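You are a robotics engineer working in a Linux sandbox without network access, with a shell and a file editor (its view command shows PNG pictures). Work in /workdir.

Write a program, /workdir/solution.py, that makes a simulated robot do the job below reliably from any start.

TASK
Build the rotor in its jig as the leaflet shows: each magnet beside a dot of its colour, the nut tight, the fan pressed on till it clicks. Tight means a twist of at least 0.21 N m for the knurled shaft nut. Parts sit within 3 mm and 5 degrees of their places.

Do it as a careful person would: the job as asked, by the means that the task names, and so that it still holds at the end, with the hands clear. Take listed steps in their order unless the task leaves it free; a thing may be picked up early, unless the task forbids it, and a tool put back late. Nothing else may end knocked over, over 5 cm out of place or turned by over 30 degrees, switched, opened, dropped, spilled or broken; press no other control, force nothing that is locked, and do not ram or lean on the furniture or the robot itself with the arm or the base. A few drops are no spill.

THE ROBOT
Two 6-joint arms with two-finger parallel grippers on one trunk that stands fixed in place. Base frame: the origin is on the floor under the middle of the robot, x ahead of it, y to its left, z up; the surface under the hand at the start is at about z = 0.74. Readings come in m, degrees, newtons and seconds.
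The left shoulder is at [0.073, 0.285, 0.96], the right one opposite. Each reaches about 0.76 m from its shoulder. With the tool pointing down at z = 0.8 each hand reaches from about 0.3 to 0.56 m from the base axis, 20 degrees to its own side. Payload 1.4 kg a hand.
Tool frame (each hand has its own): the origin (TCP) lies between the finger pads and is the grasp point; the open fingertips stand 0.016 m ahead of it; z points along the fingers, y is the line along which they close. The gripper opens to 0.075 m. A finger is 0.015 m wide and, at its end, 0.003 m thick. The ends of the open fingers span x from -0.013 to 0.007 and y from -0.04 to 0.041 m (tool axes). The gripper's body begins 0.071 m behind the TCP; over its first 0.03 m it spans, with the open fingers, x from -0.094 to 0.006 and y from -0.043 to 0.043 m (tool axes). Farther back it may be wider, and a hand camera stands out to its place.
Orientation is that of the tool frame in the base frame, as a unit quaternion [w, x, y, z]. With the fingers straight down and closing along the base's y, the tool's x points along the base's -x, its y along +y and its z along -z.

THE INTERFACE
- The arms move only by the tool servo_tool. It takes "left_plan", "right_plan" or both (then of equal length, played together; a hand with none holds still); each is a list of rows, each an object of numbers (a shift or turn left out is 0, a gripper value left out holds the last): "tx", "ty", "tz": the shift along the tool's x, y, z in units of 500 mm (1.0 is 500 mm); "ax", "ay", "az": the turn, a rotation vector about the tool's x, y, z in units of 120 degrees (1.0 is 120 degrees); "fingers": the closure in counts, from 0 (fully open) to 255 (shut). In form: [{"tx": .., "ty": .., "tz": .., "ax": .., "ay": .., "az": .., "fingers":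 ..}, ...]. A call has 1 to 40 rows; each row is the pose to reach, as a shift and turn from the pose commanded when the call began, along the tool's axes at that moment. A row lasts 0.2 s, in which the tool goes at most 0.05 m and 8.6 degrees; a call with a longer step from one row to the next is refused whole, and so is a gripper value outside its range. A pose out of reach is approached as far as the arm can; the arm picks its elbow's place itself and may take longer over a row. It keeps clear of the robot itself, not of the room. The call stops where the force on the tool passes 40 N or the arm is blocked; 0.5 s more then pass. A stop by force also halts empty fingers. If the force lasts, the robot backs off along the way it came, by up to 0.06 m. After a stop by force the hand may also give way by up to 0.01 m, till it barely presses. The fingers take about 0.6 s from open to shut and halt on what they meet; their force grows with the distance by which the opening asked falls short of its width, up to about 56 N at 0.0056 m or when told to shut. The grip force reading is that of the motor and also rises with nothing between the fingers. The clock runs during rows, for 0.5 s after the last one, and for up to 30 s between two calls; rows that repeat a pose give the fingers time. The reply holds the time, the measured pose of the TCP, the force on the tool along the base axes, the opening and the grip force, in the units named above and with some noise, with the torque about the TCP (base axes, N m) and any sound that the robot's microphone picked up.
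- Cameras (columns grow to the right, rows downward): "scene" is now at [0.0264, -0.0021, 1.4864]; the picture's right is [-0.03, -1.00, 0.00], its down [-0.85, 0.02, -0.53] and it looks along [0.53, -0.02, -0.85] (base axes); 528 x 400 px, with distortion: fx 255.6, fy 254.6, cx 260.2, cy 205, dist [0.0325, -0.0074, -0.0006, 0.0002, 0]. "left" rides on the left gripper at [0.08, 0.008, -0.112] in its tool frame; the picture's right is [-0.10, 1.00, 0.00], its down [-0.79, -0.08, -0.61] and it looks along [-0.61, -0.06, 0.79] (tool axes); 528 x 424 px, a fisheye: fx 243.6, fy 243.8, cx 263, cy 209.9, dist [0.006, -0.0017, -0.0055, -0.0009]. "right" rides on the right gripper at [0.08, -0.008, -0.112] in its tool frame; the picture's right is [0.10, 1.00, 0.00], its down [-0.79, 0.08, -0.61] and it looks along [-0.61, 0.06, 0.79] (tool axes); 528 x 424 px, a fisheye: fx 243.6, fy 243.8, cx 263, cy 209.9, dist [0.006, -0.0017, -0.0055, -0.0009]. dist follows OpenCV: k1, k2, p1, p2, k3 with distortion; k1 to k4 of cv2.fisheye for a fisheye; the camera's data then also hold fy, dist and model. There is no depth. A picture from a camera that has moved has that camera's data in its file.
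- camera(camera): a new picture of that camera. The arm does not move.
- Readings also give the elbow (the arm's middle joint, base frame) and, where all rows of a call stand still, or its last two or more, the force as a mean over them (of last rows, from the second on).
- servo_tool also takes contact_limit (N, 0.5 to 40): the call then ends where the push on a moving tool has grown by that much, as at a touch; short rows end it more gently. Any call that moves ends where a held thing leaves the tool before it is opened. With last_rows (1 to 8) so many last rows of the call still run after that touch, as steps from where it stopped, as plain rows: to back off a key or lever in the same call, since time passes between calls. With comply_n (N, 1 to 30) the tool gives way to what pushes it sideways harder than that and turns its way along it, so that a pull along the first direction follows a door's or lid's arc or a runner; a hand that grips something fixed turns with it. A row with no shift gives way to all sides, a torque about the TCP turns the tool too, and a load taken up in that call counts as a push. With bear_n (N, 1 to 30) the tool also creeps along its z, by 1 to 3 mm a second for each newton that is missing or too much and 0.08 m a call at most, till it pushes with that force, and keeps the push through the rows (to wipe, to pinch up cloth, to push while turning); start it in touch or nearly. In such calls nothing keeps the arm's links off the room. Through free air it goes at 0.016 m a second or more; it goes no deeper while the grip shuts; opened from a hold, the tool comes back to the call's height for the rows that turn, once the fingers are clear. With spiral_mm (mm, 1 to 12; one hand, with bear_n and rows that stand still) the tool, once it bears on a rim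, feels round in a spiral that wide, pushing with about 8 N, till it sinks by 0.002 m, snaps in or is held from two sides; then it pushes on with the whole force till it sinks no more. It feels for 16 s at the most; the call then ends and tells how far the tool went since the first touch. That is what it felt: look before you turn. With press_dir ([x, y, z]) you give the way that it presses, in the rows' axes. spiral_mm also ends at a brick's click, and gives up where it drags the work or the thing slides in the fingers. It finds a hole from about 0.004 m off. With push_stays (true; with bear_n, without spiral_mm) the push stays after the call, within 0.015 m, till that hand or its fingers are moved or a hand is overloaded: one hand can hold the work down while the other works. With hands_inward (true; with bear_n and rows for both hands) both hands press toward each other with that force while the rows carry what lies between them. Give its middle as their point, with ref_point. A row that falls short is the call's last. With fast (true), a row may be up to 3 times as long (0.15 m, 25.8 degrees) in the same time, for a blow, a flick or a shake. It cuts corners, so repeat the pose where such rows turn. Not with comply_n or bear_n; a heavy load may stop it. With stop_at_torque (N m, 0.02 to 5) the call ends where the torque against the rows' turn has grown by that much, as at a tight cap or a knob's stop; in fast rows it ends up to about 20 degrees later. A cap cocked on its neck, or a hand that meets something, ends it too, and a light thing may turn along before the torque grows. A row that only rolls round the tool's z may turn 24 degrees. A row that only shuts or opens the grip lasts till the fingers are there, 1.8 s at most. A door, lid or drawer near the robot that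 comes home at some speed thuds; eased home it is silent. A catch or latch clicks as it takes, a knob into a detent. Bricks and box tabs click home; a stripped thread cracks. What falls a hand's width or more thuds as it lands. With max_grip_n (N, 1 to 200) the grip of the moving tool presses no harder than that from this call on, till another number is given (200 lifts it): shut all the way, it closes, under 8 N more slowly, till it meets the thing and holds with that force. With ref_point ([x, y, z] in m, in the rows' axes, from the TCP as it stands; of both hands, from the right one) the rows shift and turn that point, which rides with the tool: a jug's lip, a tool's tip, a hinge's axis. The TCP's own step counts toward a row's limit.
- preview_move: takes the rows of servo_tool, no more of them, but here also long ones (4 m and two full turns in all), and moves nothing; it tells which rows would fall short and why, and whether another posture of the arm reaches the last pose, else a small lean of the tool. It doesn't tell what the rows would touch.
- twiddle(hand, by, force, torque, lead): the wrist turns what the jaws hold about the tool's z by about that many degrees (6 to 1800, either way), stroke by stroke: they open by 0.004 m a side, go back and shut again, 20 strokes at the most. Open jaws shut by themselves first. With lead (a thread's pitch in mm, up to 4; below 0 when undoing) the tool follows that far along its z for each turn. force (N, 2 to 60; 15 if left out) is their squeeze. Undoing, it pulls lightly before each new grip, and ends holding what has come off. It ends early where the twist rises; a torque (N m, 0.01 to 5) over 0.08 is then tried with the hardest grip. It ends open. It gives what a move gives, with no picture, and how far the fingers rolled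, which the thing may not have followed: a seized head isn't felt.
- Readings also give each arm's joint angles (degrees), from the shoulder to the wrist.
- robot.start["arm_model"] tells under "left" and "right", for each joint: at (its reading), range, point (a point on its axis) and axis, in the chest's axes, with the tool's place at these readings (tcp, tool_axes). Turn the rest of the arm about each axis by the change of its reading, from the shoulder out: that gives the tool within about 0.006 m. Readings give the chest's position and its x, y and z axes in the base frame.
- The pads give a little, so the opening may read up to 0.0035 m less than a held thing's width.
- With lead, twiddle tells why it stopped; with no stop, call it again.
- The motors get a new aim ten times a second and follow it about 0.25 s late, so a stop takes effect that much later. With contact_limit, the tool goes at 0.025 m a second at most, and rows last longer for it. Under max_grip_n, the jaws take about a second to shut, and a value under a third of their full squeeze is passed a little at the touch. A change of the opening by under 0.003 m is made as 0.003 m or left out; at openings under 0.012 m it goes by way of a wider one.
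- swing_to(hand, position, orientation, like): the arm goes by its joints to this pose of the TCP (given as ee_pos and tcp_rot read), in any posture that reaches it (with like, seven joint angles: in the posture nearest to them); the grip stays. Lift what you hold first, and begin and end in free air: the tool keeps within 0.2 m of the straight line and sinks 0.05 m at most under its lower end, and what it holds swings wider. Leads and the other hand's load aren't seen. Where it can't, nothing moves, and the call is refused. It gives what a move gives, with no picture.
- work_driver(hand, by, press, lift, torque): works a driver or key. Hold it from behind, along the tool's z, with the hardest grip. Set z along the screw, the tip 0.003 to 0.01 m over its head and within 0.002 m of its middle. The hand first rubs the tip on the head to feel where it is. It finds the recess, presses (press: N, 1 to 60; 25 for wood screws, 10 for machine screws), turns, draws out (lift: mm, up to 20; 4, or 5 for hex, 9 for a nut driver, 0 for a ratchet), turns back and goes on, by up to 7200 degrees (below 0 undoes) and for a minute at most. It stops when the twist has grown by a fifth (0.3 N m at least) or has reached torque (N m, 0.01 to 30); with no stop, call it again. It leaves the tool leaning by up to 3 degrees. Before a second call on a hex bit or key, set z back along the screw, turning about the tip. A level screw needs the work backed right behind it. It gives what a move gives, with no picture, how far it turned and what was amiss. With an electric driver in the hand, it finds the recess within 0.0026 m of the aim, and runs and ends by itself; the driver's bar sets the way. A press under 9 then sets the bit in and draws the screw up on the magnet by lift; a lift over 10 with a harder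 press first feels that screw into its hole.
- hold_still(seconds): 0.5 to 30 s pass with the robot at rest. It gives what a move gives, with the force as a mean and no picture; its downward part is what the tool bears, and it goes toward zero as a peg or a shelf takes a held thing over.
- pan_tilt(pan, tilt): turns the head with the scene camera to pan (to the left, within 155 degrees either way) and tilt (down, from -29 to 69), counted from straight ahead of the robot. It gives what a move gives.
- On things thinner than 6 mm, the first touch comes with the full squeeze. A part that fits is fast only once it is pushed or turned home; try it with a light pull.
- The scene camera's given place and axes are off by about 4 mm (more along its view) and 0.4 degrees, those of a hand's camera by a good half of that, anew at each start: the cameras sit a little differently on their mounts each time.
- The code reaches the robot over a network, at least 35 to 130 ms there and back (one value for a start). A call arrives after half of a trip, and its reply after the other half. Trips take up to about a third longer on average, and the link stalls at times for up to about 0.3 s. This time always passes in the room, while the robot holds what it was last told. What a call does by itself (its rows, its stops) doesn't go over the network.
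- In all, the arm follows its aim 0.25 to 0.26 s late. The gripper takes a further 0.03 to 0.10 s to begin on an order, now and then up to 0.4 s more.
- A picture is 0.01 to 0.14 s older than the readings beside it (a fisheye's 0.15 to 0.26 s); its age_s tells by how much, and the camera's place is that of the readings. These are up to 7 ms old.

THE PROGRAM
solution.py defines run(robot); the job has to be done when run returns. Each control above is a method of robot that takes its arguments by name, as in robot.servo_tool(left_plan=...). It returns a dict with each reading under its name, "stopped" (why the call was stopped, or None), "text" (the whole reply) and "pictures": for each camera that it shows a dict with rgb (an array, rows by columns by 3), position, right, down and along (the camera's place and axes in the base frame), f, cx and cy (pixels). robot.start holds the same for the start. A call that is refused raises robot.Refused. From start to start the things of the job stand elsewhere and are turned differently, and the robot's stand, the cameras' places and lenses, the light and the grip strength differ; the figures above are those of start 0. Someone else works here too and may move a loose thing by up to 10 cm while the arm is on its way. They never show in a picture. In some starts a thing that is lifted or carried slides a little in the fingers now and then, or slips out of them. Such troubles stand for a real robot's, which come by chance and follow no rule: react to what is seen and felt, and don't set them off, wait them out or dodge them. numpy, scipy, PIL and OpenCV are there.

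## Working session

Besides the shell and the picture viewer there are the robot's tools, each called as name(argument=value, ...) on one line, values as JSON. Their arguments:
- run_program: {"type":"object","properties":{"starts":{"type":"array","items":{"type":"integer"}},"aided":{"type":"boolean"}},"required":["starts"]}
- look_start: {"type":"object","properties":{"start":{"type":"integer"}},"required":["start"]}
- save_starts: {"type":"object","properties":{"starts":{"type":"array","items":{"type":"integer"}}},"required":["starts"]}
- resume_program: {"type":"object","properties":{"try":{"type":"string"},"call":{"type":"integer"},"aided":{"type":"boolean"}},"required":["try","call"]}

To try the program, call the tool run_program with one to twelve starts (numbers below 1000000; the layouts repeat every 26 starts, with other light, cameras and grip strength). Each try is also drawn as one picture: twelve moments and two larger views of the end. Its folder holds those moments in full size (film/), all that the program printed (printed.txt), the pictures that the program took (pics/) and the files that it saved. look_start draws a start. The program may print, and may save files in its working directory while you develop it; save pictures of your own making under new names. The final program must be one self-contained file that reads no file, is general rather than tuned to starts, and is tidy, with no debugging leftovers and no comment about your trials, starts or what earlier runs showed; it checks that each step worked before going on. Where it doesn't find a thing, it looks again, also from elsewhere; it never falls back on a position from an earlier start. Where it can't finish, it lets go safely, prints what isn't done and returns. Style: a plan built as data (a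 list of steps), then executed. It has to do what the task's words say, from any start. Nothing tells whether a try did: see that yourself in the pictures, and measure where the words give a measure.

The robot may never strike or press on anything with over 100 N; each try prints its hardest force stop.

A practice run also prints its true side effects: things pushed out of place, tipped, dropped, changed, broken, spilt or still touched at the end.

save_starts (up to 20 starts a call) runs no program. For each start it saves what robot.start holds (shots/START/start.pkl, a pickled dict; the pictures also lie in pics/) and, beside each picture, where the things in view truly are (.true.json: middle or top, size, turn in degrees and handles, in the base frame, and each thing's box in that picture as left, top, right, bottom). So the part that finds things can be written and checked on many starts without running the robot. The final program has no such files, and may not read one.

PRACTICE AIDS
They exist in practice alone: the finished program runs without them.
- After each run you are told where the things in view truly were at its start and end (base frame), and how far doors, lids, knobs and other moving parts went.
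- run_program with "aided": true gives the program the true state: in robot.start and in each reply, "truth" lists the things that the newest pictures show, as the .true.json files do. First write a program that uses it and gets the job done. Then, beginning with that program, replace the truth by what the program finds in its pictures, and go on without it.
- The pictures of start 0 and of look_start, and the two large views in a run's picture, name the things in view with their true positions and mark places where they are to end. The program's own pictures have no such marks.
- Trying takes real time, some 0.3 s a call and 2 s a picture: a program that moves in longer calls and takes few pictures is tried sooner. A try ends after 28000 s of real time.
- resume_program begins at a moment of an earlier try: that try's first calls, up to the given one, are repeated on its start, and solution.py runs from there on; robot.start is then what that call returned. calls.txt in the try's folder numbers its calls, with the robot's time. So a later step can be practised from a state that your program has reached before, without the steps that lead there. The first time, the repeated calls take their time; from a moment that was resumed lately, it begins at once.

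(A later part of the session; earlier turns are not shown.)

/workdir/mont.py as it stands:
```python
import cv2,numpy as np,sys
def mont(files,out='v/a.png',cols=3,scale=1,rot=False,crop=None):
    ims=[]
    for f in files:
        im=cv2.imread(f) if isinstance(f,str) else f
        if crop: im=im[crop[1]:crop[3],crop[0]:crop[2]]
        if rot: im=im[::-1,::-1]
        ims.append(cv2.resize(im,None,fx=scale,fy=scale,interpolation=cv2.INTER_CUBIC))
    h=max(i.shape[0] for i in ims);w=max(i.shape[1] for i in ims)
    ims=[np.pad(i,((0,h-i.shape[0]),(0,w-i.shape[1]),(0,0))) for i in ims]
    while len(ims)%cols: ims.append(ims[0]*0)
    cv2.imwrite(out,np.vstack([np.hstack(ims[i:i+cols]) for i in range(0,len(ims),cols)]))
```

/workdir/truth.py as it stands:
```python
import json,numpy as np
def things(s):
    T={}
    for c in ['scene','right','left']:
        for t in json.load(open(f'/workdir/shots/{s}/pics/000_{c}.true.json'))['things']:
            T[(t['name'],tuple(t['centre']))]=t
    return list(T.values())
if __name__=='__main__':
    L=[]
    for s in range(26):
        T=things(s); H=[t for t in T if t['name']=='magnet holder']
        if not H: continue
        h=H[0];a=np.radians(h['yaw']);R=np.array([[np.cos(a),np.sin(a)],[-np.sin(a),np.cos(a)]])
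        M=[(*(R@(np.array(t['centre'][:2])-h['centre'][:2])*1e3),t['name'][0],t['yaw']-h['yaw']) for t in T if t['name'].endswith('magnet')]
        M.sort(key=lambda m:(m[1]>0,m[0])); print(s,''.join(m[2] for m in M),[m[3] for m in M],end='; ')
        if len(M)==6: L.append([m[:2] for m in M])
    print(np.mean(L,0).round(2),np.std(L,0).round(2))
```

```bash
cd /workdir && cat src/e_arm.py src/f_plan.py
```

```text
# ---------------------------------------------------------------- driving the arms

OPEN = 75 * MM
FRICTION = DEG * np.array([0.05, 0.35, 0, 0.7, 0.6, 0.6])
STIFFNESS = np.array([400, 400, 400, 14, 14, 14])
WEIGHT = {"shaft": 1.6, "core": 3.8, "ring": 0.9, "nut": 0.4}


class Rig:
    """The robot, with its latest readings and what has been learnt from them."""

    def __init__(self, robot):
        self.robot, self.world, self.state = robot, World(), {}
        self.take(robot.start)
        self.arms = {hand: Arm(self, hand) for hand in HANDS}

    def take(self, reply):
        self.state.update(reply)
        for hand in HANDS:
            self.world.note(hand, self.reading(hand))
            self.world.width[hand] = self.state[hand + "_width"]

    def reading(self, hand):
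        w, x, y, z = self.state[hand + "_tcp_rot"]
        return pose(self.state[hand + "_ee_pos"], Rotation.from_quat([x, y, z, w]).as_matrix())

    def call(self, control, **arguments):
        reply = getattr(self.robot, control)(**arguments)
        self.take(reply)
        return reply

    def picture(self, camera):
        time.sleep(0.5)
        return Picture(self.robot.camera(camera=camera)["pictures"][camera])


class Arm:
    """Poses given to an arm are true ones; only its aim is counted as the readings are."""

    def __init__(self, rig, hand):
        self.rig, self.world, self.hand = rig, rig.world, hand
        self.aim, self.aim_known, self.held = rig.reading(hand), False, None

    @property
    def tool(self):
        return self.world.tool(self.hand)

    @property
    def width(self):
        return self.world.width[self.hand]

    def send(self, aims, width=None, **options):
        """One call of servo_tool through the given aims."""
        rows = []
        for aim in aims:
            step = inverse(self.aim) @ aim
            values = np.r_[step[:3, 3] / 0.5, Rotation.from_matrix(step[:3, :3]).as_rotvec() / (120 * DEG)]
            rows.append(dict(zip(("tx", "ty", "tz", "ax", "ay", "az"), values.tolist())))
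            if width is not None:
                rows[-1]["fingers"] = int(np.clip(round(255 * (1 - width / OPEN)), 0, 255))
        reply = self.rig.call("servo_tool", **{self.hand + "_plan": rows}, **options)
        self.aim = aims[-1]
        if reply["stopped"] or "bear_n" in options:
            for arm in self.rig.arms.values():
                arm.aim, arm.aim_known = self.rig.reading(arm.hand), False
        return reply

    def grip(self, width, force=200):
        return self.send([self.aim], width, max_grip_n=force)

    def find_aim(self):
        """After a stop the robot's own aim is not known: set it anew, where the arm stands."""
        if not self.aim_known:
            self.aim, self.aim_known = self.rig.reading(self.hand), True
            self.rig.call("swing_to", hand=self.hand, position=self.aim[:3, 3].tolist(),
                          orientation=self.rig.state[self.hand + "_tcp_rot"],
                          like=self.rig.state[self.hand + "_joint angles"])

    def aim_for(self, goal, push=0.0):
        """The aim that leaves the tool at goal and pushing down, though joints stop short and give under a load."""
        q = joints_for(self.hand, self.world.reading_for(self.hand, goal))[0]
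        T, axes, points = forward(self.hand, q)
        weight = (WEIGHT.get(self.held.kind, 0) if self.held else 0) - push
        sag = weight * (np.cross(T[:3, 3] - points, UP) * axes).sum(1) / STIFFNESS
        return forward(self.hand, q + sag + FRICTION * np.tanh((q - self.world.joints[self.hand]) / (0.5 * DEG)))[0]

    def line(self, goal, step=12 * MM, **options):
        whole = gap(self.aim, self.aim_for(goal))
        count = int(max(np.linalg.norm(whole[:3]) / step, np.linalg.norm(whole[3:]) / (5 * DEG))) + 1
        return self.send([nudged(self.aim, whole * min((i + 1) / count, 1)) for i in range(count + 2)], **options)

    def travel(self, goal):
        """Go through free air, round whatever stands in the way."""
        self.find_aim()
        points = np.vstack([finger_cloud(self.width), BODY_CLOUD])
        if self.held:
            points = np.vstack([points, carry(self.held.base, cloud(self.held.shapes, 8 * MM))])
        for corner in route(self.hand, self.tool, goal, points, self.world.standing()):
            aims = between(self.hand, self.aim, self.aim_for(corner), 35 * MM, 7.5 * DEG)
            for part in np.array_split(aims, len(aims) // 16 + 1):
                self.send(list(part))

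    def settle(self, goal, point, within, tries=10):
        """Bring the tool to goal, so that a point given in its axes is within (across, up, tilt) of its place."""
        for attempt in range(tries):
            tool = self.tool
            miss, twist = carry(goal, point) - carry(tool, point), gap(tool, goal)[3:]
            off = np.array([np.linalg.norm(miss[:2]), abs(miss[2]), np.linalg.norm(twist)])
            if (off < within).all():
                return True
            if attempt == 0 and (off > [3 * MM, 4 * MM, 1.5 * DEG]).any():
                self.line(goal)
            else:
                twist *= 0.7 * (off[2] > 0.8 * within[2])
                self.send([nudged(self.aim, np.r_[0.6 * miss - np.cross(twist, tool[:3, :3] @ point), twist])] * 2)
        return False


# ---------------------------------------------------------------- choosing grips and ways

Grip = namedtuple("Grip", "tips width room force")
GRIPS = {   # height of the fingertips on the part, its width there, extra opening, squeeze in N
    "shaft": Grip(76 * MM, 12 * MM, 24 * MM, 45),
    "core": Grip(12 * MM, 56 * MM, 19 * MM, 50),
    "ring": Grip(5.5 * MM, 28 * MM, 18 * MM, 35),
    "nut": Grip(2.5 * MM, 28 * MM, 18 * MM, 30),
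    "fan": Grip(2.5 * MM, 54 * MM, 18 * MM, 15),
    "edges": Grip(20 * MM, 16 * MM, 12 * MM, 50),
    "faces": Grip(20 * MM, 5 * MM, 14 * MM, 50),
}
End = namedtuple("End", "poses rise opening")   # where a part may lie, how far it goes straight up, share of the opening
Hold = namedtuple("Hold", "cost hand grip tool picks")   # the tool's pose in the part's axes, the pose picked at each end
NO_HOLD = Hold(np.inf, None, None, None, None)
PAD, TIP = np.array([0, 0, 9 * MM]), np.array([5.9 * MM, 0, 15.6 * MM])
PITCHES = DEG * np.arange(10, 51, 2.5)
PARKED = {hand: pose([0.22, 0.5 * SIDE[hand], 0.98], pointing(45 * DEG * SIDE[hand], 10 * DEG)) for hand in HANDS}


def cloud(shapes, step):
    return np.vstack([shape.edges(np.ones(3), step)[:, :3] for shape in shapes])


FINGER_CLOUD = {side: np.vstack([cloud(FINGERS[side][:3], 4 * MM), cloud(FINGERS[side][3:], 11 * MM)])
                for side in FINGERS}
BODY_CLOUD = cloud(PALM + CAMERA_ARM, 12 * MM)


def finger_cloud(width):
    return np.vstack([points + [0, side * width / 2, 0] for side, points in FINGER_CLOUD.items()])


def distances(points, scene, far=25 * MM):
    """How near a cloud of points comes to each body of a scene."""
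    out = np.full(len(scene), far)
    low, high = points.min(0), points.max(0)
    for k, (shapes, T) in enumerate(scene):
        for shape in shapes:
            middle = carry(T, shape.middle)
            if np.linalg.norm(middle - np.clip(middle, low, high)) < shape.bound + far:
                out[k] = min(out[k], shape.distance((points - T[:3, 3]) @ T[:3, :3]).min())
    return out


def gripping(grip, heading, pitch):
    """The tool's pose in the axes of an upright part that it grips."""
    R = pointing(heading, pitch)
    return pose(np.r_[-(R @ PAD)[:2], grip.tips - (R @ TIP)[2]], R)


def strain(hand, T):
    """The cost of working at the arm's limits."""
    ease = ease_of_reach(hand, T)
    return np.where(ease > 4, 60 / np.clip(ease, 4, 60) - 1, np.inf)


def crowding(T, width, scene):
    """The cost of the hand's nearness to things."""
    body = carry(T, BODY_CLOUD)
    room = np.r_[distances(carry(T, finger_cloud(width)), scene), distances(body, scene) - 3 * MM,
                 body[:, 2].min() - TABLE]
    return np.inf if room.min() < 0.5 * MM else 12 * np.exp(-room / (3 * MM)).sum()


def best_hold(ends, grips, scene):
    """The easiest hold on a part that serves at each of ends; grips lists (grip, headings in the part's axes)."""
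    options = []
    for grip, headings in grips:
        tools = np.array([gripping(grip, heading, pitch) for heading in headings for pitch in PITCHES])
        for hand in HANDS:
            cost, picks = np.tile(((PITCHES / DEG - 27) / 15) ** 2, len(headings)), []
            for end in ends:
                T = np.array(end.poses)[:, None] @ tools
                strains = np.maximum(strain(hand, T), strain(hand, shifted(T, UP * end.rise)))
                cost, picks = cost + strains.min(0), picks + [strains.argmin(0)]
            options += [Hold(cost[i], hand, grip, tools[i], [pick[i] for pick in picks])
                        for i in np.flatnonzero(cost < np.inf)]
    best = NO_HOLD
    for hold in sorted(options, key=lambda option: option.cost):
        cost = hold.cost
        for end, pick in zip(ends, hold.picks):
            if cost < best.cost:
                cost += crowding(end.poses[pick] @ hold.tool, hold.grip.width + end.opening * hold.grip.room, scene)
        best = min(best, hold._replace(cost=cost), key=lambda option: option.cost)
    return best


def between(hand, start, goal, step, angle):
    """Poses from start, left out, to goal, along a straight line of the joints."""
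    q0, q1 = joints_for(hand, start)[0], joints_for(hand, goal)[0]
    poses = np.array([forward(hand, q0 + (q1 - q0) * share)[0] for share in np.linspace(0, 1, 7)])
    legs = np.array([gap(a, b) for a, b in zip(poses, poses[1:])])
    count = 6 * max(np.linalg.norm(legs[:, :3], axis=1).max() / step, np.linalg.norm(legs[:, 3:], axis=1).max() / angle)
    return [forward(hand, q0 + (q1 - q0) * share)[0] for share in np.linspace(0, 1, int(count) + 2)[1:]]


def lifted(hand, T, height):
    """T raised to a height, and drawn toward the shoulder as far as the arm needs for it."""
    back = unit((SHOULDER[hand] - T[:3, 3]) * [1, 1, 0])
    choices = [shifted(T, UP * max(height - T[2, 3], 0) + back * far) for far in np.arange(0, 0.15, 0.01)]
    return max(choices, key=lambda choice: min(ease_of_reach(hand, choice), 12))


def route(hand, start, goal, points, scene):
    """The corners of a low way for the hand's cloud of points that keeps clear of a scene."""
    def room(T):
        cloud_there = carry(T, points)
        return min(distances(cloud_there, scene).min(initial=25 * MM), cloud_there[:, 2].min() - TABLE)

    def tightness(corners):
        worst = 0.0
        for a, b in zip([start] + corners, corners):
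            for T in between(hand, a, b, 12 * MM, 5 * DEG):
                needed = min(own + 0.25 * np.linalg.norm(T[:3, 3] - end[:3, 3]) for end, own in ends)
                worst = max(worst, min(needed, 22 * MM) - room(T))
        return worst

    ends = [(T, min(room(T), 8 * MM) - 2 * MM) for T in (start, goal)]
    ways = [[goal]] + [[lifted(hand, T, height) for T in (start, goal) if T[2, 3] < height] + [goal]
                       for height in np.arange(0.82, 1.05, 0.03)]
    tried = []
    for corners in ways:
        tried.append((tightness(corners), corners))
        if tried[-1][0] <= 0:
            break
    return min(tried, key=lambda way: way[0])[1]
```

```bash
cd /workdir && cat src/g_job.py devtail.py
```

```text
# ---------------------------------------------------------------- the work

ANY_HEADING = DEG * np.arange(-180, 180, 5)
RESTING = spread(1, 1, 0.1, 0.1, 0.1, 2)
WOBBLE = spread(0, 0, 0.03, 0.25, 0.25, 0.3)
SLIP = spread(0.1, 0.05, 0.1, 0.1, 0.25, 0.3)


class Trouble(Exception):
    """A step didn't go as it should."""


def level_axes(tool):
    """A level pose at the finger pads, with y along the line on which they close."""
    return upright(*carry(tool, PAD), np.arctan2(-tool[0, 1], tool[1, 1]))


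def backed(tool, far):
    return shifted(tool, far * unit(UP * 0.4 - tool[:3, 2]))


class Job:
    def __init__(self, robot):
        self.rig = Rig(robot)
        self.world, self.arms = self.rig.world, self.rig.arms
        self.part, self.magnets, self.dots, self.rotor = {}, [], [], None

    # ---- seeing

    def look(self, camera, **options):
        """Take a picture and learn from it; a held part may have shifted in the fingers since the last."""
        self.picture, held = self.rig.picture(camera), camera in self.arms and self.arms[camera].held
        if self.rotor:
            self.world.doubt(self.rotor, WOBBLE, self.world.pose(self.part["jig"]) @ pose(UP * 27 * MM))
        for slip in (1, 20):
            if held:
                self.world.doubt(held, slip * SLIP, level_axes(self.arms[camera].tool))
            shares = self.world.observe(camera, self.picture, **options)
            if not held or shares.get(held, 0) > FAIR_SHARE:
                break
        return shares

    def park(self, *hands):
        for hand in hands:
            if np.linalg.norm(gap(self.arms[hand].tool, PARKED[hand])[:3]) > 40 * MM:
                self.arms[hand].travel(PARKED[hand])

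    def survey(self):
        """Find everything with the head's camera, then learn each arm's errors from its own camera."""
        for arm in self.arms.values():
            arm.line(shifted(arm.tool, UP * max(0.97 - arm.tool[2, 3], 0)), 30 * MM)
        self.park(*HANDS)
        self.rig.call("pan_tilt", pan=0, tilt=55)
        picture = self.rig.picture("scene")
        view = self.world.view("scene", picture)
        self.world.add("leaflet", view.leaflet(), RESTING)
        for kinds in (("holder", "jig", "stand"), ("fan", "core", "shaft", "ring", "nut")):
            view.blank(self.world.standing())
            for kind, (likeness, T) in view.find(kinds).items():
                self.part[kind] = self.world.add(kind, T, spread(15, 15, 0.1, 0.1, 0.1, 3))
                self.part[kind].shapes = LOOKS[kind][0]
        self.world.observe("scene", picture)
        for hand, arm in self.arms.items():
            arm.travel(pose([0.36, 0.16 * SIDE[hand], 0.97], pointing(-15 * DEG * SIDE[hand], 10 * DEG)))
            self.look(hand, fingers=True)
            arm.travel(pose([0.48, 0.12 * SIDE[hand], 0.93], pointing(-30 * DEG * SIDE[hand], 25 * DEG)))
            self.look(hand, fingers=True)
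            self.park(hand)

    def inspect(self, thing, slant=0.0):
        """Look down at a thing from near by; gives the view."""
        centre = self.world.pose(thing)[:3, 3]
        hand = min(HANDS, key=lambda h: np.linalg.norm(centre - SHOULDER[h]))
        out = centre - SHOULDER[hand]
        R = pointing(np.arctan2(out[1], out[0]) + slant, 15 * DEG)
        self.park(*set(HANDS) - {hand})
        self.arms[hand].travel(lifted(hand, pose(centre - R @ [0.04, 0, 0], R), 0.9))
        if self.look(hand).get(thing, 0) < FAIR_SHARE:
            raise Trouble(f"the {thing.kind} isn't where it was")
        return self.world.view(hand, self.picture)

    def read_mark(self, thing):
        """Find how a shaft or core is turned, from its white mark."""
        shapes = core_shapes(["purple"] * 6) if thing.kind == "core" else SHAPES["shaft"]
        yaws = DEG * np.arange(-180, 180, 4)
        for slant in (0, 50 * DEG, -50 * DEG):
            view, at = self.inspect(thing, slant), self.world.pose(thing)[:3, 3]
            misfit = view.choose([[(shapes, upright(*at, yaw))] for yaw in yaws], view.window(shapes, pose(at), 0))
            best = yaws[misfit.argmin()]
            rival = misfit[np.abs(wrap(yaws - best)) > 14 * DEG].min()
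            if rival - misfit.min() > 0.1 * (np.median(misfit) - misfit.min()) + 1:
                break
        T = upright(*at, best)
        if thing.kind == "core":
            dots = carry(T, np.array([[*polar(DOT_RADIUS, angle), 32] for angle in SLOTS]) * MM)
            self.dots = ["red" if redness > 0 else "blue" for redness in view.redness(dots)]
            shapes = core_shapes(self.dots)
        thing.shapes = shapes
        self.world.put(thing, T, spread(0.7, 0.7, 0.1, 0.1, 0.1, 3))

    def read_magnets(self):
        holder = self.part["holder"]
        view = self.inspect(holder)
        holder.shapes = SHAPES["holder"]
        for x, y in POCKETS:
            T = self.world.pose(holder) @ upright(x * MM, y * MM, POCKET_FLOOR, np.pi / 2)
            redness = np.median(view.redness(carry(T, np.outer([20, 24, 28], UP) * MM)))
            self.magnets.append(self.world.add("red" if redness > 0 else "blue", T, spread(0.7, 0.7, 0.1, 0.7, 0.7, 2)))

    # ---- handling

    def pick(self, thing, hold):
        arm = self.arms[hold.hand]
        self.park(*set(HANDS) - {hold.hand})
        arm.grip(hold.grip.width + hold.grip.room)
        arm.travel(backed(self.world.pose(thing) @ hold.tool, 55 * MM))
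        if self.look(arm.hand).get(thing, 0) < FAIR_SHARE:
            raise Trouble(f"the {thing.kind} isn't where it was")
        arm.line(shifted(self.world.pose(thing) @ hold.tool, UP * 4 * MM))
        self.look(arm.hand)
        arm.settle(self.world.pose(thing) @ hold.tool, PAD, (1 * MM, 1 * MM, 0.8 * DEG))
        self.look(arm.hand)
        arm.grip(0, hold.grip.force)
        if abs(arm.width - hold.grip.width + 1.5 * MM) > 3 * MM:
            raise Trouble(f"the grip missed the {thing.kind}")
        self.attach(arm, thing)
        arm.line(shifted(arm.tool, UP * 20 * MM), 6 * MM)

    def attach(self, arm, thing):
        """The closing fingers centre a part and square it to their pads."""
        tool, T = arm.tool, self.world.pose(thing)
        across, pads = tool[:3, 1], level_axes(tool)
        height = pads[2, 3] - T[2, 3]
        middle, up = carry(T, UP * height), unit(T[:3, 2] - across * (T[:3, 2] @ across))
        front = T[:3, 0]
        if thing in self.magnets:
            front = max((across, -across, np.cross(across, up), np.cross(up, across)), key=lambda way: way @ front)
        front = unit(front - up * (front @ up))
        T = pose(middle - across * ((middle - tool[:3, 3]) @ across) - up * height, np.c_[front, np.cross(up, front), up])
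        self.world.put(thing, T, spread(0.6, 0.3, 0.8, 0.4, 0.7, 0.5 if thing in self.magnets else 2), arm.hand, pads)
        arm.held = thing

    def tool_for(self, arm, T):
        return T @ inverse(arm.held.base)

    def height(self, thing, place):
        """How far a thing is above a place."""
        return (inverse(place) @ self.world.pose(thing))[2, 3]

    def line_up(self, arm, target):
        """Look and correct till the held part is at the pose that target() gives."""
        for _ in range(4):
            self.look(arm.hand)
            before = arm.tool
            there = arm.settle(self.tool_for(arm, target()), arm.held.base[:3, 3], (0.7 * MM, 1.3 * MM, 1.2 * DEG))
            if there and np.linalg.norm(gap(before, arm.tool)[:3]) < 2 * MM:
                break

    def enter(self, arm, place, entry):
        """Set the held part onto or into the work, which it meets at the height entry over the pose place()."""
        def over(height):
            toward_arm = unit((SHOULDER[arm.hand] - place()[:3, 3]) * [1, 1, 0])
            return shifted(place() @ pose(UP * (entry + height)), 0.4 * MM * toward_arm)

        arm.travel(self.tool_for(arm, over(12 * MM)))
        for _ in range(8):
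            self.line_up(arm, lambda: over(3 * MM))
            for goal in (over(-4 * MM), over(-9 * MM)):
                arm.line(self.tool_for(arm, goal), 2 * MM)
                self.look(arm.hand)
            if self.height(arm.held, place()) < entry - 4.5 * MM:
                return
            arm.line(self.tool_for(arm, over(6 * MM)), 4 * MM)
        raise Trouble(f"the {arm.held.kind} won't go on")

    def lower(self, arm, place, bottom):
        """Let the held part down to a height over its place, with a little twist where it binds."""
        for _ in range(10):
            height = self.height(arm.held, place)
            if height < bottom + 2 * MM:
                break
            goal = self.tool_for(arm, place @ pose(UP * max(height - 14 * MM, bottom - 2 * MM)))
            arm.line(goal, 3 * MM)
            if self.height(arm.held, place) > height - 4 * MM:
                for twist in (5, -5, 0):
                    arm.line(swung(goal, place[:3, 3], twist * DEG))
                if self.height(arm.held, place) > height - 4 * MM:
                    break

    def release(self, arm, opening):
        """Take the strain off the arm, open the fingers and draw back."""
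        arm.held = None
        arm.send([self.rig.reading(arm.hand)])
        arm.grip(opening)
        arm.line(backed(arm.tool, 50 * MM), 8 * MM)


# ======== development harness (not part of the final program)
import pickle, traceback, os
np.set_printoptions(linewidth=200, precision=2, suppress=True)
def mmdeg(v): return np.asarray(v) * [1e3, 1e3, 1e3, 1 / DEG, 1 / DEG, 1 / DEG]
LOG = []
class Spy:
    def __init__(self, robot): self._r = robot; self.start = robot.start; self.Refused = robot.Refused; self.n = 0
    def __getattr__(self, name):
        def f(**k):
            r = getattr(self._r, name)(**k); self.n += 1
            e = {a: b for a, b in r.items() if a != 'pictures'}
            if r.get('pictures'):
                e['pictures'] = {c: {**p, 'rgb': cv2.imencode('.png', p['rgb'], [cv2.IMWRITE_PNG_COMPRESSION, 1])[1]} for c, p in r['pictures'].items()}
            LOG.append(('call', self.n, name, k, e))
            return r
        return f
def dump():
    pickle.dump(LOG, open('log.pkl', 'wb'))
import copy
RIG = [None]
def now(): return RIG[0].robot.n
def desc(T):
    return '(%.1f %.1f %.1f) tilt %.1f,%.1f yaw %.1f' % (*(T[:3, 3] - [0, 0, TABLE]) * 1e3, T[0, 2] / DEG, T[1, 2] / DEG, yaw_of(T) / DEG)
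def wrapm(cls, name, post):
    f = getattr(cls, name)
    def g(self, *a, **k):
        pre = (now() if RIG[0] else 0)
        r = f(self, *a, **k); post(self, r, pre, *a, **k); return r
    setattr(cls, name, g)
_obs = World.observe
def observe(self, name, picture, **k):
    before = pickle.dumps(self); t = time.process_time()
    r = _obs(self, name, picture, **k)
    LOG.append(('obs', now(), name, k, before, pickle.dumps(self)))
    old = pickle.loads(before)
    if name != 'scene': old.note(name, picture.told @ inverse(MOUNT[name]))
    print(' #%d look %s %.1fs' % (now(), name, time.process_time() - t), mmdeg(gap(old.tool(name), self.tool(name))) if name != 'scene' else '',
          ' '.join(f'{k.kind[:2]}{int(v*100)}' for k, v in r.items()),
          *['held %s %s' % (t.kind, mmdeg(gap(old.pose(o), old.tool(t.hand) @ t.base))) for t, o in zip(self.things, old.things) if t.hand])
    return r
World.observe = observe
_settle = Arm.settle
def settle(self, goal, point, within, **k):
    n = now(); r = _settle(self, goal, point, within, **k)
    print(' #%d settle %d calls' % (now(), now() - n), r, (carry(goal, point) - carry(self.tool, point)) * 1e3, gap(self.tool, goal)[3:] / DEG); return r
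Arm.settle = settle
def post_send(self, r, n, aims, width=None, **k):
    LOG.append(('aim', now(), self.hand, aims[-1], self.rig.reading(self.hand), self.held and self.held.kind, len(aims)))
    h = self.hand; extra = [l for l in r['text'].split('\n') if not l.startswith(('time:', 'left_', 'right_', 'chest', 'head pan', 'left joints allow', 'right joints allow'))]
    if r['stopped'] or extra or k:
        print(' #%d send' % now(), h[0], {a: (np.round(b, 2) if a != 'press_dir' else 1) for a, b in k.items()}, 't', r['time'], 'F', r[h + '_force'], 'M', r[h + '_torque'], 'w %.1f' % (r[h + '_width'] * 1e3), 'g', r[h + '_gripper_force'], r['stopped'], extra)
wrapm(Arm, 'send', post_send)
def mark(job, tag=''):
    robot = job.rig.robot; job.rig.robot = None; pic = job.__dict__.pop('picture', None)
    LOG.append(('mark', robot.n, tag, pickle.dumps(job))); job.rig.robot = robot; job.picture = pic
    print('== mark', tag, 'at call', robot.n, 't', job.rig.state['time'])
def begin(robot, run=None, tag=None):
    sys.modules['sol'] = _m
    robot = Spy(robot); LOG.append(('start', {k: v for k, v in robot.start.items() if k != 'pictures'}))
    if run:
        class U(pickle.Unpickler):
            def find_class(self, m, n): return globals()[n] if n in ('Job', 'Rig', 'World', 'Arm', 'Thing', 'Drum', 'Block', 'Hold', 'Grip', 'End') else super().find_class(m, n)
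        import io
        e = [e for e in pickle.load(open(f'/workdir/runs/{run}/log.pkl', 'rb')) if e[0] == 'mark' and e[2] == tag][-1]
        job = U(io.BytesIO(e[3])).load(); job.rig.robot = robot; robot.n = e[1]; job.rig.take(robot.start)
    else: job = Job(robot)
    RIG[0] = job.rig
    return job
import sys, types
if True:
    _m = types.ModuleType('sol'); _m.__dict__.update(globals()); sys.modules['sol'] = _m
    for _c in (Job, Rig, World, Arm, Thing, Drum, Block, Hold, Grip, End): _c.__module__ = 'sol'
def truth_of(job, *names):
    for t in job.rig.state.get('truth') or []:
        if any(n in t['name'] for n in names): print('   TRUTH', t['name'], t['centre'], 'yaw', t['yaw'], 'tilt', t['tilt'], t['foot_top_z'])
def down(arm): return (arm.tool[:3,:3].T@-UP).tolist()
def rel(job,t): return desc(shifted(inverse(job.world.pose(job.part['jig']))@job.world.pose(t),UP*TABLE))
def quiet_mark(job, r, n, *a, **k):
    robot = job.rig.robot; job.rig.robot = None; pic = job.__dict__.pop('picture', None)
    LOG.append(('mark', robot.n, robot.n, pickle.dumps(job))); job.rig.robot = robot; job.picture = pic
wrapm(Job, 'look', quiet_mark)
```

```bash
cd /workdir && cat x7.py; echo ------; cat x8.py; echo ------; cat x9.py; echo -----; cat dev.py; echo ----; cat sv.py
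```

```text
def stack(job,kind,height,entry,bottom):
    w=job.world;t=job.part[kind];yaws=DEG*np.arange(-180,180,10)
    at=lambda y: w.pose(job.rotor)@upright(0,0,height,y)
    hold=best_hold([End([w.pose(t)],.02,1),End([at(y) for y in yaws],entry+.012,1)],[(GRIPS[kind],ANY_HEADING)],w.standing(t));print(kind,hold[:3],hold.tool[:3,2])
    job.pick(t,hold);arm=job.arms[hold.hand];job.look(arm.hand);y=yaws[hold.picks[1]]
    job.enter(arm,lambda:at(y),entry);print(rel(job,t));truth_of(job,kind);mark(job,kind+'on')
    job.lower(arm,at(y),bottom);job.look(arm.hand);print(rel(job,t));truth_of(job,kind);mark(job,kind+'low')
    job.release(arm,hold.grip.width+hold.grip.room)
    w.put(t,at(y)@pose(UP*bottom),spread(.5,.5,4,1,1,1));job.look(arm.hand);print(rel(job,t));truth_of(job,kind);mark(job,kind)
def run(robot):
    job=begin(robot,'022_start9','hover');w=job.world
    try:
        co=job.rotor=job.part['core'];sh=job.part['shaft'];w.remove(sh);w.remove(job.magnets[0])
        co.shapes=core_shapes(job.dots)+[s.raised(-38*MM) for s in SHAPES['shaft'][:-1]];co.shapes[1]=slot_shape(0,'red')
        arm=job.arms['right'];m=arm.held
        slot=lambda: w.pose(co)@upright(*polar(SLOT_RADIUS*MM,SLOTS[1]),0,SLOTS[1]+np.pi)
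        job.enter(arm,slot,32*MM);job.release(arm,23*MM);w.remove(m);co.shapes[2]=slot_shape(1,'blue');job.look('right');truth_of(job,'blue')
        stack(job,'ring',32*MM,44*MM,0)
        co.shapes+=[s.raised(32*MM) for s in SHAPES['ring']];w.remove(job.part['ring'])
        stack(job,'nut',45*MM,31*MM,10*MM)
    except Exception: traceback.print_exc()
    dump()
------
def run(robot):
    job=begin(robot,'026_start9','s22');w=job.world
    try:
        nut=job.part['nut'];grip=GRIPS['nut']._replace(tips=4.5*MM)
        arm=job.arms['right'];p=30*DEG;mid=30*DEG;half=25*DEG
        at=lambda h: upright(*w.pose(nut)[:3,3])@gripping(grip,h,p)
        arm.send([arm.aim_for(at(h)) for h in np.linspace(80,55,6)*DEG])
        for force in (30,42,200,200):
            job.look('right');print('nut',rel(job,nut));truth_of(job,'nut','ring','collared')
            arm.settle(at(mid+half),PAD,(1*MM,1*MM,2*DEG),tries=6)
            arm.grip(0,force)
            a0=arm.aim;c=w.reading_for('right',arm.tool)@pose(inverse(arm.tool)[:3,:]@np.r_[w.pose(nut)[:3,3],1]);r0=job.rig.reading('right')
            for k in range(1,13):
                g=swung(a0,c[:3,3],-k*4*DEG)
                r=arm.send([g,g,g]);print('  ',k*4,'turned %.1f'%(gap(r0,job.rig.reading('right'))[5]/DEG),'M',r['right_torque'],'F',r['right_force'],'pos',(carry(arm.tool,PAD)-w.pose(nut)[:3,3])*1e3)
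            arm.grip(44*MM)
            arm.find_aim()
            w.doubt(nut,spread(.3,.3,1,.3,.3,0))
            arm.send([arm.aim_for(at(h)) for h in np.linspace(mid-half,mid+half,10)])
            mark(job,'f%d'%force)
        job.look('right');print('nut',rel(job,nut));truth_of(job,'nut','ring','collared')
    except Exception: traceback.print_exc()
    dump()
------
def run(robot):
    job=begin(robot,'027_start9','f200');job.rig.robot.n=613
    import io
    class U(pickle.Unpickler):
        def find_class(self, m, n): return globals()[n] if m=='sol' else super().find_class(m, n)
    L=pickle.load(open('/workdir/runs/028_start9/log.pkl','rb'))
    w=U(io.BytesIO([e for e in L if e[0]=='obs' and e[1]==613][-1][5])).load()
    job.world=job.rig.world=w
    for a in job.arms.values(): a.world=w
    job.part={t.kind:t for t in w.things};job.rotor=job.part['core'];arm=job.arms['right'];fan=arm.held=job.part['fan']
    arm.aim=[e for e in L if e[0]=='aim' and e[1]<=613][-1][3]
    try:
        arm.grip(0,30)
        y=yaw_of(w.pose(fan))
        at=lambda h: w.pose(job.rotor)@upright(0,0,h-55*MM,y-yaw_of(w.pose(job.rotor)))
        def tell(s): job.look('right');print(s,rel(job,fan),'axis',(inverse(w.pose(job.part['jig']))@at(129*MM))[:2,3]*1e3,job.rig.state['right_force']);truth_of(job,'fan','collared')
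        job.line_up(arm,lambda: at(133*MM));tell('up')
        out=unit((at(0)[:3,3]-SHOULDER['right'])*[1,1,0]);side=np.cross(UP,out)
        for a,b in ((-1,0),(-2,0),(-3,0),(-2,2),(-2,-2),(0,0)):
            g=job.tool_for(arm,shifted(at(128.5*MM),(a*out+b*side)*MM))
            arm.send([arm.aim_for(g,1)]*4);tell((a,b))
            if w.pose(fan)[2,3]-TABLE<126*MM: break
        mark(job,'tip')
        job.release(arm,72*MM);w.put(fan,at(127*MM),spread(1,1,4,3,3,1));tell('released')
        mark(job,'rest')
    except Exception: traceback.print_exc()
    dump()
-----
import os
os.environ['OMP_NUM_THREADS']=os.environ['OPENBLAS_NUM_THREADS']='1'
import glob,pickle
for f in sorted(glob.glob('/workdir/src/*.py')): exec(compile(open(f).read(),f,'exec'))
from mont import mont
np.set_printoptions(linewidth=200,precision=2,suppress=True)
def overlay(scene,pic,C,scale=3,bodies=None,spacing=3,gamma=.75):
    O=Outline(scene,pic,C,[k for k in range(len(scene)) if any(s.outline for s in scene[k][0])] if bodies is None else bodies,spacing)
    im=cv2.resize((255*(pic.rgb/255.)**gamma).astype(np.uint8)[...,::-1],None,fx=scale,fy=scale,interpolation=cv2.INTER_CUBIC)
    for u in pic.pixels(O.ray@C[:3,:3]): cv2.circle(im,(int(round((u[0]+.5)*scale-.5)),int(round((u[1]+.5)*scale-.5))),1 if scale>2 else 0,(255,0,255),-1)
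    return im
def start(s): return pickle.load(open(f'/workdir/shots/{s}/start.pkl','rb'))
def readpose(st,h):
    q=st[h+'_tcp_rot'];return pose(st[h+'_ee_pos'],Rotation.from_quat(q[1:]+q[:1]).as_matrix())
KIND={'collared shaft':'shaft','slotted core':'core','brass end ring':'ring','knurled shaft nut':'nut','cooling fan':'fan','magnet holder':'holder','shaft holder':'stand','red magnet':'red','blue magnet':'blue'}
def truthposes(T):
    out=[]
    for t in T:
        k=KIND.get(t['name'])
        if k: out.append((k,upright(*t['centre'][:2],t['foot_top_z'][0],(t['yaw']+(0 if k=='holder' else 90))*DEG)))
    return out
STAND={23:(.605,.19),6:(.655,.19),10:(.605,.24),14:(.555,.14)}
def layout(s):
    import truth
    L=truthposes(truth.things(s%26))
    if not any(k=='stand' for k,T in L): L.append(('stand',upright(*STAND[s%26],TABLE)))
    S=[T for k,T in L if k=='stand'][0]
    return [('jig',upright(S[0,3]-.07,S[1,3]-.14,TABLE))]+L
def mmdeg(v): return np.asarray(v)*[1e3,1e3,1e3,1/DEG,1/DEG,1/DEG]
def show(w,name,pic,scale=3,**k):
    im=overlay(w.scene(),pic,w.camera(name,pic,w.mean)[0],scale,**k)
    return im if name=='scene' else im[::-1,::-1]
def load(run):
    L=pickle.load(open(f'/workdir/runs/{run}/log.pkl','rb'))
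    return L
def unpack(p): return Picture({**p,'rgb':cv2.imdecode(p['rgb'],1)})
import sys,types,io
class U(pickle.Unpickler):
    def find_class(self,m,n): return globals()[n] if m=='sol' else super().find_class(m,n)
def unp(b): return U(io.BytesIO(b)).load()
def looks(run):
    "yield (n,name,options,picture,before,after)"
    pic=None
    for e in load(run):
        if e[0]=='call' and e[4].get('pictures'): pic=e[4]['pictures']
        if e[0]=='obs': yield e[1],e[2],e[3],unpack(pic[e[2]]),e[4],e[5]
def findrun(r):
    return os.path.basename(sorted(glob.glob(f'/workdir/runs/{r}*'))[0])
----
# sv.py run n,n,.. [half] [scale] [raw|before|both] [focus kind]
from dev import *
run=findrun(sys.argv[1]);ns=[int(a) for a in sys.argv[2].split(',')]
half=int(sys.argv[3]) if len(sys.argv)>3 else 100;scale=int(sys.argv[4]) if len(sys.argv)>4 else 3
mode=sys.argv[5] if len(sys.argv)>5 else 'after';focus=sys.argv[6] if len(sys.argv)>6 else None
ims=[]
for n,name,k,pic,b,a in looks(run):
    if n not in ns: continue
    w=unp(b if mode=='before' else a)
    if name!='scene': w.note(name,pic.told@inverse(MOUNT[name]))
    v=w.view(name,pic)
    p=carry(w.pose([t for t in w.things if t.kind==focus][0]),np.array([0,0,.02])) if focus else carry(w.tool(name),np.array([0.01,0,.03])) if name!='scene' else w.things[2].base[:3,3]
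    u=v.pixel(p)
    for m in (['raw','after'] if mode=='both' else [mode]):
        im=overlay(w.scene(),pic,v.camera,scale,bodies=[] if m=='raw' else None)
        im=cv2.getRectSubPix(im,(2*half*scale,2*half*scale),(int(u[0]*scale),int(u[1]*scale)))
        im=np.ascontiguousarray(im if name=='scene' else im[::-1,::-1]);cv2.putText(im,str(n),(5,20),0,.7,(0,255,255),2);ims.append(im)
mont(ims,'v/a.png',cols=min(len(ims),max(1,1500//(2*half*scale))))
```

```bash
cd /workdir && cat t19.py && python3 t19.py; cat t7.py; cat t8.py; ls runs; ls runs/030_start9; ls shots/0
```

```text
from dev import *
for s in range(26):
    L=layout(s);out=[]
    for k,T in L:
        if k in('holder','red','blue'):
            if k=='holder': out.append('holder(%.2f,%.2f)%d'%(*T[:2,3],yaw_of(T)/DEG))
            continue
        if k in('jig','stand'):
            if k=='jig': out.append('jig(%.3f,%.2f)'%(*T[:2,3],))
            continue
        d=min(np.linalg.norm((T[:3,3]-SHOULDER[h])[:2]) for h in HANDS)
        best=max((float(ease_of_reach(h,pose(T[:3,3])@gripping(GRIPS[k],np.arctan2(*(T[:3,3]-SHOULDER[h])[1::-1]),p*DEG))),p,h[0]) for h in HANDS for p in (0,10,20,30,40,45,50))
        out.append('%s(%.2f,%.2f)%s'%(k,*T[:2,3],' **d%.3f e%.0f p%d %s**'%(d,*best) if best[0]<25 else ''))
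    print(s,*out)
for p in (45,50,52,55,60):
    T=upright(0,0,TABLE)@gripping(GRIPS['nut'],0,p*DEG);print(p,(carry(T,BODY_CLOUD)[:,2].min()-TABLE)*1e3,[d for d in np.arange(.5,.8,.002) if ease_of_reach('left',shifted(T,[.06+d,.3,0]))>0][-1])
0 jig(0.535,-0.10) shaft(0.42,0.20) core(0.34,0.04) ring(0.61,-0.15) nut(0.59,-0.23) fan(0.67,-0.31) holder(0.44,-0.21)-71
1 jig(0.535,-0.10) shaft(0.44,0.20) core(0.50,0.07) ring(0.65,-0.15) nut(0.59,-0.25) fan(0.78,-0.28) **d0.724 e-26 p50 r** holder(0.45,-0.31)-112
2 jig(0.535,0.10) shaft(0.40,0.13) core(0.65,0.04) ring(0.43,0.22) nut(0.62,-0.09) fan(0.67,-0.16) holder(0.45,-0.02)-55
3 jig(0.535,0.05) shaft(0.44,0.12) core(0.43,0.01) ring(0.46,0.22) nut(0.60,-0.12) fan(0.71,-0.23) holder(0.45,-0.12)-86
4 jig(0.535,0.10) shaft(0.66,0.13) core(0.39,0.07) ring(0.49,0.45) nut(0.69,0.01) **d0.687 e11 p50 l** fan(0.66,-0.09) holder(0.49,-0.10)-89
5 jig(0.535,-0.10) shaft(0.64,-0.24) core(0.45,-0.16) ring(0.48,0.04) nut(0.66,-0.11) fan(0.69,-0.36) holder(0.50,-0.33)-95
6 jig(0.585,0.05) shaft(0.44,0.12) core(0.61,0.38) ring(0.47,0.28) nut(0.62,-0.06) fan(0.65,-0.15) holder(0.46,-0.04)-58
7 jig(0.585,0.10) shaft(0.34,0.14) core(0.41,0.03) ring(0.51,0.43) nut(0.67,0.01) fan(0.66,-0.08) holder(0.49,-0.10)-72
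8 jig(0.485,-0.10) shaft(0.60,-0.06) core(0.46,0.06) ring(0.35,-0.01) nut(0.57,-0.17) fan(0.57,-0.27) holder(0.35,-0.16)-58
9 jig(0.535,0.00) shaft(0.52,0.34) core(0.42,0.11) ring(0.64,0.01) nut(0.51,-0.17) fan(0.57,-0.31) holder(0.42,-0.18)-84
10 jig(0.535,0.10) shaft(0.45,0.16) core(0.57,0.43) ring(0.42,0.28) nut(0.60,0.02) fan(0.65,-0.06) holder(0.48,-0.05)-59
11 jig(0.485,0.10) shaft(0.33,0.14) core(0.60,0.10) ring(0.54,0.40) nut(0.57,0.03) fan(0.60,-0.10) holder(0.43,-0.10)-73
12 jig(0.535,0.10) shaft(0.46,0.23) core(0.48,0.40) ring(0.41,0.11) nut(0.63,-0.07) fan(0.66,-0.18) holder(0.51,-0.09)-126
13 jig(0.535,0.00) shaft(0.66,-0.08) core(0.52,0.26) ring(0.41,0.07) nut(0.59,-0.12) fan(0.65,-0.23) holder(0.47,-0.15)-66
14 jig(0.485,0.00) shaft(0.44,0.26) core(0.39,0.16) ring(0.49,0.18) nut(0.60,-0.12) fan(0.53,-0.23) holder(0.39,-0.13)-87
15 jig(0.535,0.00) shaft(0.50,0.24) core(0.45,0.15) ring(0.41,0.23) nut(0.63,-0.14) fan(0.63,-0.32) holder(0.42,-0.11)-84
16 jig(0.535,-0.10) shaft(0.59,0.27) core(0.36,-0.08) ring(0.45,0.07) nut(0.72,-0.10) **d0.692 e7 p50 r** fan(0.65,-0.28) holder(0.46,-0.26)-83
17 jig(0.535,0.00) shaft(0.34,0.18) core(0.44,-0.02) ring(0.62,0.29) nut(0.64,-0.10) fan(0.56,-0.12) holder(0.44,-0.20)-71
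18 jig(0.585,0.10) shaft(0.48,0.07) core(0.43,0.18) ring(0.33,0.19) nut(0.69,0.02) **d0.690 e8 p50 l** fan(0.61,-0.03) holder(0.45,-0.07)-115
19 jig(0.585,0.00) shaft(0.40,0.33) core(0.70,0.02) **d0.703 e-5 p50 l** ring(0.53,0.14) nut(0.71,-0.10) **d0.676 e22 p50 r** fan(0.63,-0.15) holder(0.42,-0.11)-92
20 jig(0.535,-0.10) shaft(0.57,0.15) core(0.44,0.04) ring(0.34,0.05) nut(0.62,-0.16) fan(0.66,-0.25) holder(0.52,-0.26)-85
21 jig(0.485,0.10) shaft(0.37,0.16) core(0.60,-0.07) ring(0.52,0.34) nut(0.60,0.09) fan(0.55,-0.20) holder(0.35,-0.02)-96
22 jig(0.535,0.00) shaft(0.32,0.12) core(0.42,-0.01) ring(0.44,0.26) nut(0.56,-0.21) fan(0.62,-0.31) holder(0.45,-0.20)-92
23 jig(0.535,0.05) shaft(0.48,0.23) core(0.49,0.31) ring(0.43,0.07) nut(0.67,0.02) fan(0.63,-0.10)
24 jig(0.535,-0.10) shaft(0.63,-0.04) core(0.44,0.01) ring(0.56,0.24) nut(0.61,-0.13) fan(0.58,-0.24) holder(0.42,-0.19)-53
25 jig(0.535,0.05) shaft(0.65,0.09) core(0.48,0.18) ring(0.52,0.33) nut(0.63,0.01) fan(0.65,-0.07) holder(0.38,-0.04)-73
45 21.945436482630033 0.6800000000000002
50 8.578191240387278 0.6980000000000002
52 3.2126234852074553 0.7040000000000002
55 -4.83531270730686 0.7140000000000002
60 -18.192990496115556 0.7280000000000002
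from dev import *
import sys
ims=[];acc={}
for run in sys.argv[1:]:
    s=int(run.split('start')[1])
    L=load(run);P=[e[4]['pictures'] for e in L if e[0]=='call' and e[2]=='camera'];pic=unpack(P[0]['scene']);t=time.time()
    V=View(pic,pic.told);tr=dict(layout(s));Tl=V.leaflet();sc=[(SHAPES['leaflet'],Tl)];V.blank(sc);out=[];raw=V.colours.copy()
    for kinds in (('holder','jig','stand'),('fan','core','shaft','ring','nut')):
        F=V.find(kinds)
        for k,(q,T) in F.items():
            g=mmdeg(gap(tr[k],T));out.append(f'{k} {q:.2f} {g[0]:.0f},{g[1]:.0f}'+(f',{g[5]:.0f}' if k=='holder' else ''))
            w=V.window(LOOKS[k][0],T,0);rays=V.rays[w].reshape(-1,3);_,c,o=cast([(LOOKS[k][0],T)],V.eye,rays)
            for ci in set(c[o>=0]): acc.setdefault((k,list(COLOURS)[ci]),[]).append(raw[w].reshape(-1,3)[c==ci].mean(0))
        if 'ring' in F:
            m=lambda a,b:V.match(LOOKS[a][0],F[b][1],np.array([9,9]))[0]
            out.append('swap %.2f %.2f'%(F['ring'][0]+F['shaft'][0]-m('ring','shaft')-m('shaft','ring'),F['ring'][0]+F['fan'][0]-m('ring','fan')-m('fan','ring')))
        new=[(LOOKS[k][0],T) for k,(q,T) in F.items()];V.blank(new);sc+=new
    print(s,'%.1f'%(time.time()-t),' | '.join(out))
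    im=overlay(sc,pic,pic.told,2,spacing=2)
    for u in V.pixel(carry(Tl,SHAPES['leaflet'][0].corners)): cv2.circle(im,tuple((u*2+.5).astype(int).tolist()),3,(0,0,255))
    ims.append(im[120:560,250:800])
mont(ims[:6],cols=3,scale=.7)
for (k,c),v in acc.items(): print(k,c,np.mean(v,0),np.std(v,0),PALETTE[COLOUR_INDEX[c]]-PALETTE[0])
from dev import *
import truth
ROUND=DEG*np.arange(-180,180,5)
def desc(h,ends):
    if h.hand is None: return '--------'
    T=[e[0]@h.tool for e in ends];hd=lambda T:round(np.arctan2(-T[0,1],T[1,1])/DEG)
    return f"{h.hand[0]}{'f' if h.grip.width<.006 else ''}{h.cost:.0f}(p{round(np.arccos(-T[0][2,2])/DEG)},{','.join(str(hd(t)) for t in T)})"
for s in range(26):
    if s==23: continue
    t=time.time();L=layout(s);J=L[0][1];out=[]
    sc=lambda skip:[(SHAPES[k],T) for k,T in L if k not in skip]
    P=dict(L);at=lambda z,r=0,a=0:J@upright(r*np.cos(a),r*np.sin(a),z*MM,a)
    e=[(P['shaft'],.01,1),(at(5.5),.04,1)];out.append('sh '+desc(best_hold(e,[(GRIPS['shaft'],ROUND)],sc(['shaft'])),e))
    st=[(SHAPES['shaft'],at(5.5))]
    e=[(P['core'],.01,1),(at(42),.088,.5)];out.append('co '+desc(best_hold(e,[(GRIPS['core'],ROUND)],sc(['shaft','core'])+st),e))
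    st+=[(SHAPES['core'],at(42))]
    for i,a in enumerate(SLOTS):
        c=['red','blue'][i%2];R=[]
        for k,T in L:
            if k==c:
              for flip in (0,np.pi):
                e=[(T,.02,1),(swung(at(58,.0207,a),at(58,.0207,a)[:3,3],flip),.025,.5)]
                h=best_hold(e,[(GRIPS['edges'],[0,np.pi]),(GRIPS['faces'],[np.pi/2,-np.pi/2])],[(SHAPES[k2],T2) for k2,T2 in L if T2 is not T and k2 not in('shaft','core')]+st);R.append((h.cost,desc(h,e)))
        out.append(min(R)[1]+'/%d'%sum(r[0]<np.inf for r in R))
    for k in ('ring','nut','fan'):
        e=[(P[k],.01,1)];out.append(k[0]+' '+desc(best_hold(e,[(GRIPS[k],ROUND)],sc(['shaft','core',k])+st),e))
    print(s,'%.0fs'%(time.time()-t),' '.join(out))
002_start1
004_start6
005_start6
006_start6
007_start6
008_start6
009_start0
009_start1
009_start2
009_start3
009_start4
009_start5
010_start9
011_start9
012_start9
013_start9
014_start9
015_start0
015_start1
015_start2
015_start3
016_start9
017_start9
018_start0
018_start1
019_start1
020_start1
021_start9
022_start9
023_start9
024_start9
025_start9
026_start9
027_start9
028_start9
029_start9
030_start9
calls.txt
film
film.png
log.pkl
pics
printed.txt
solution.py
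pics
start.pkl
```

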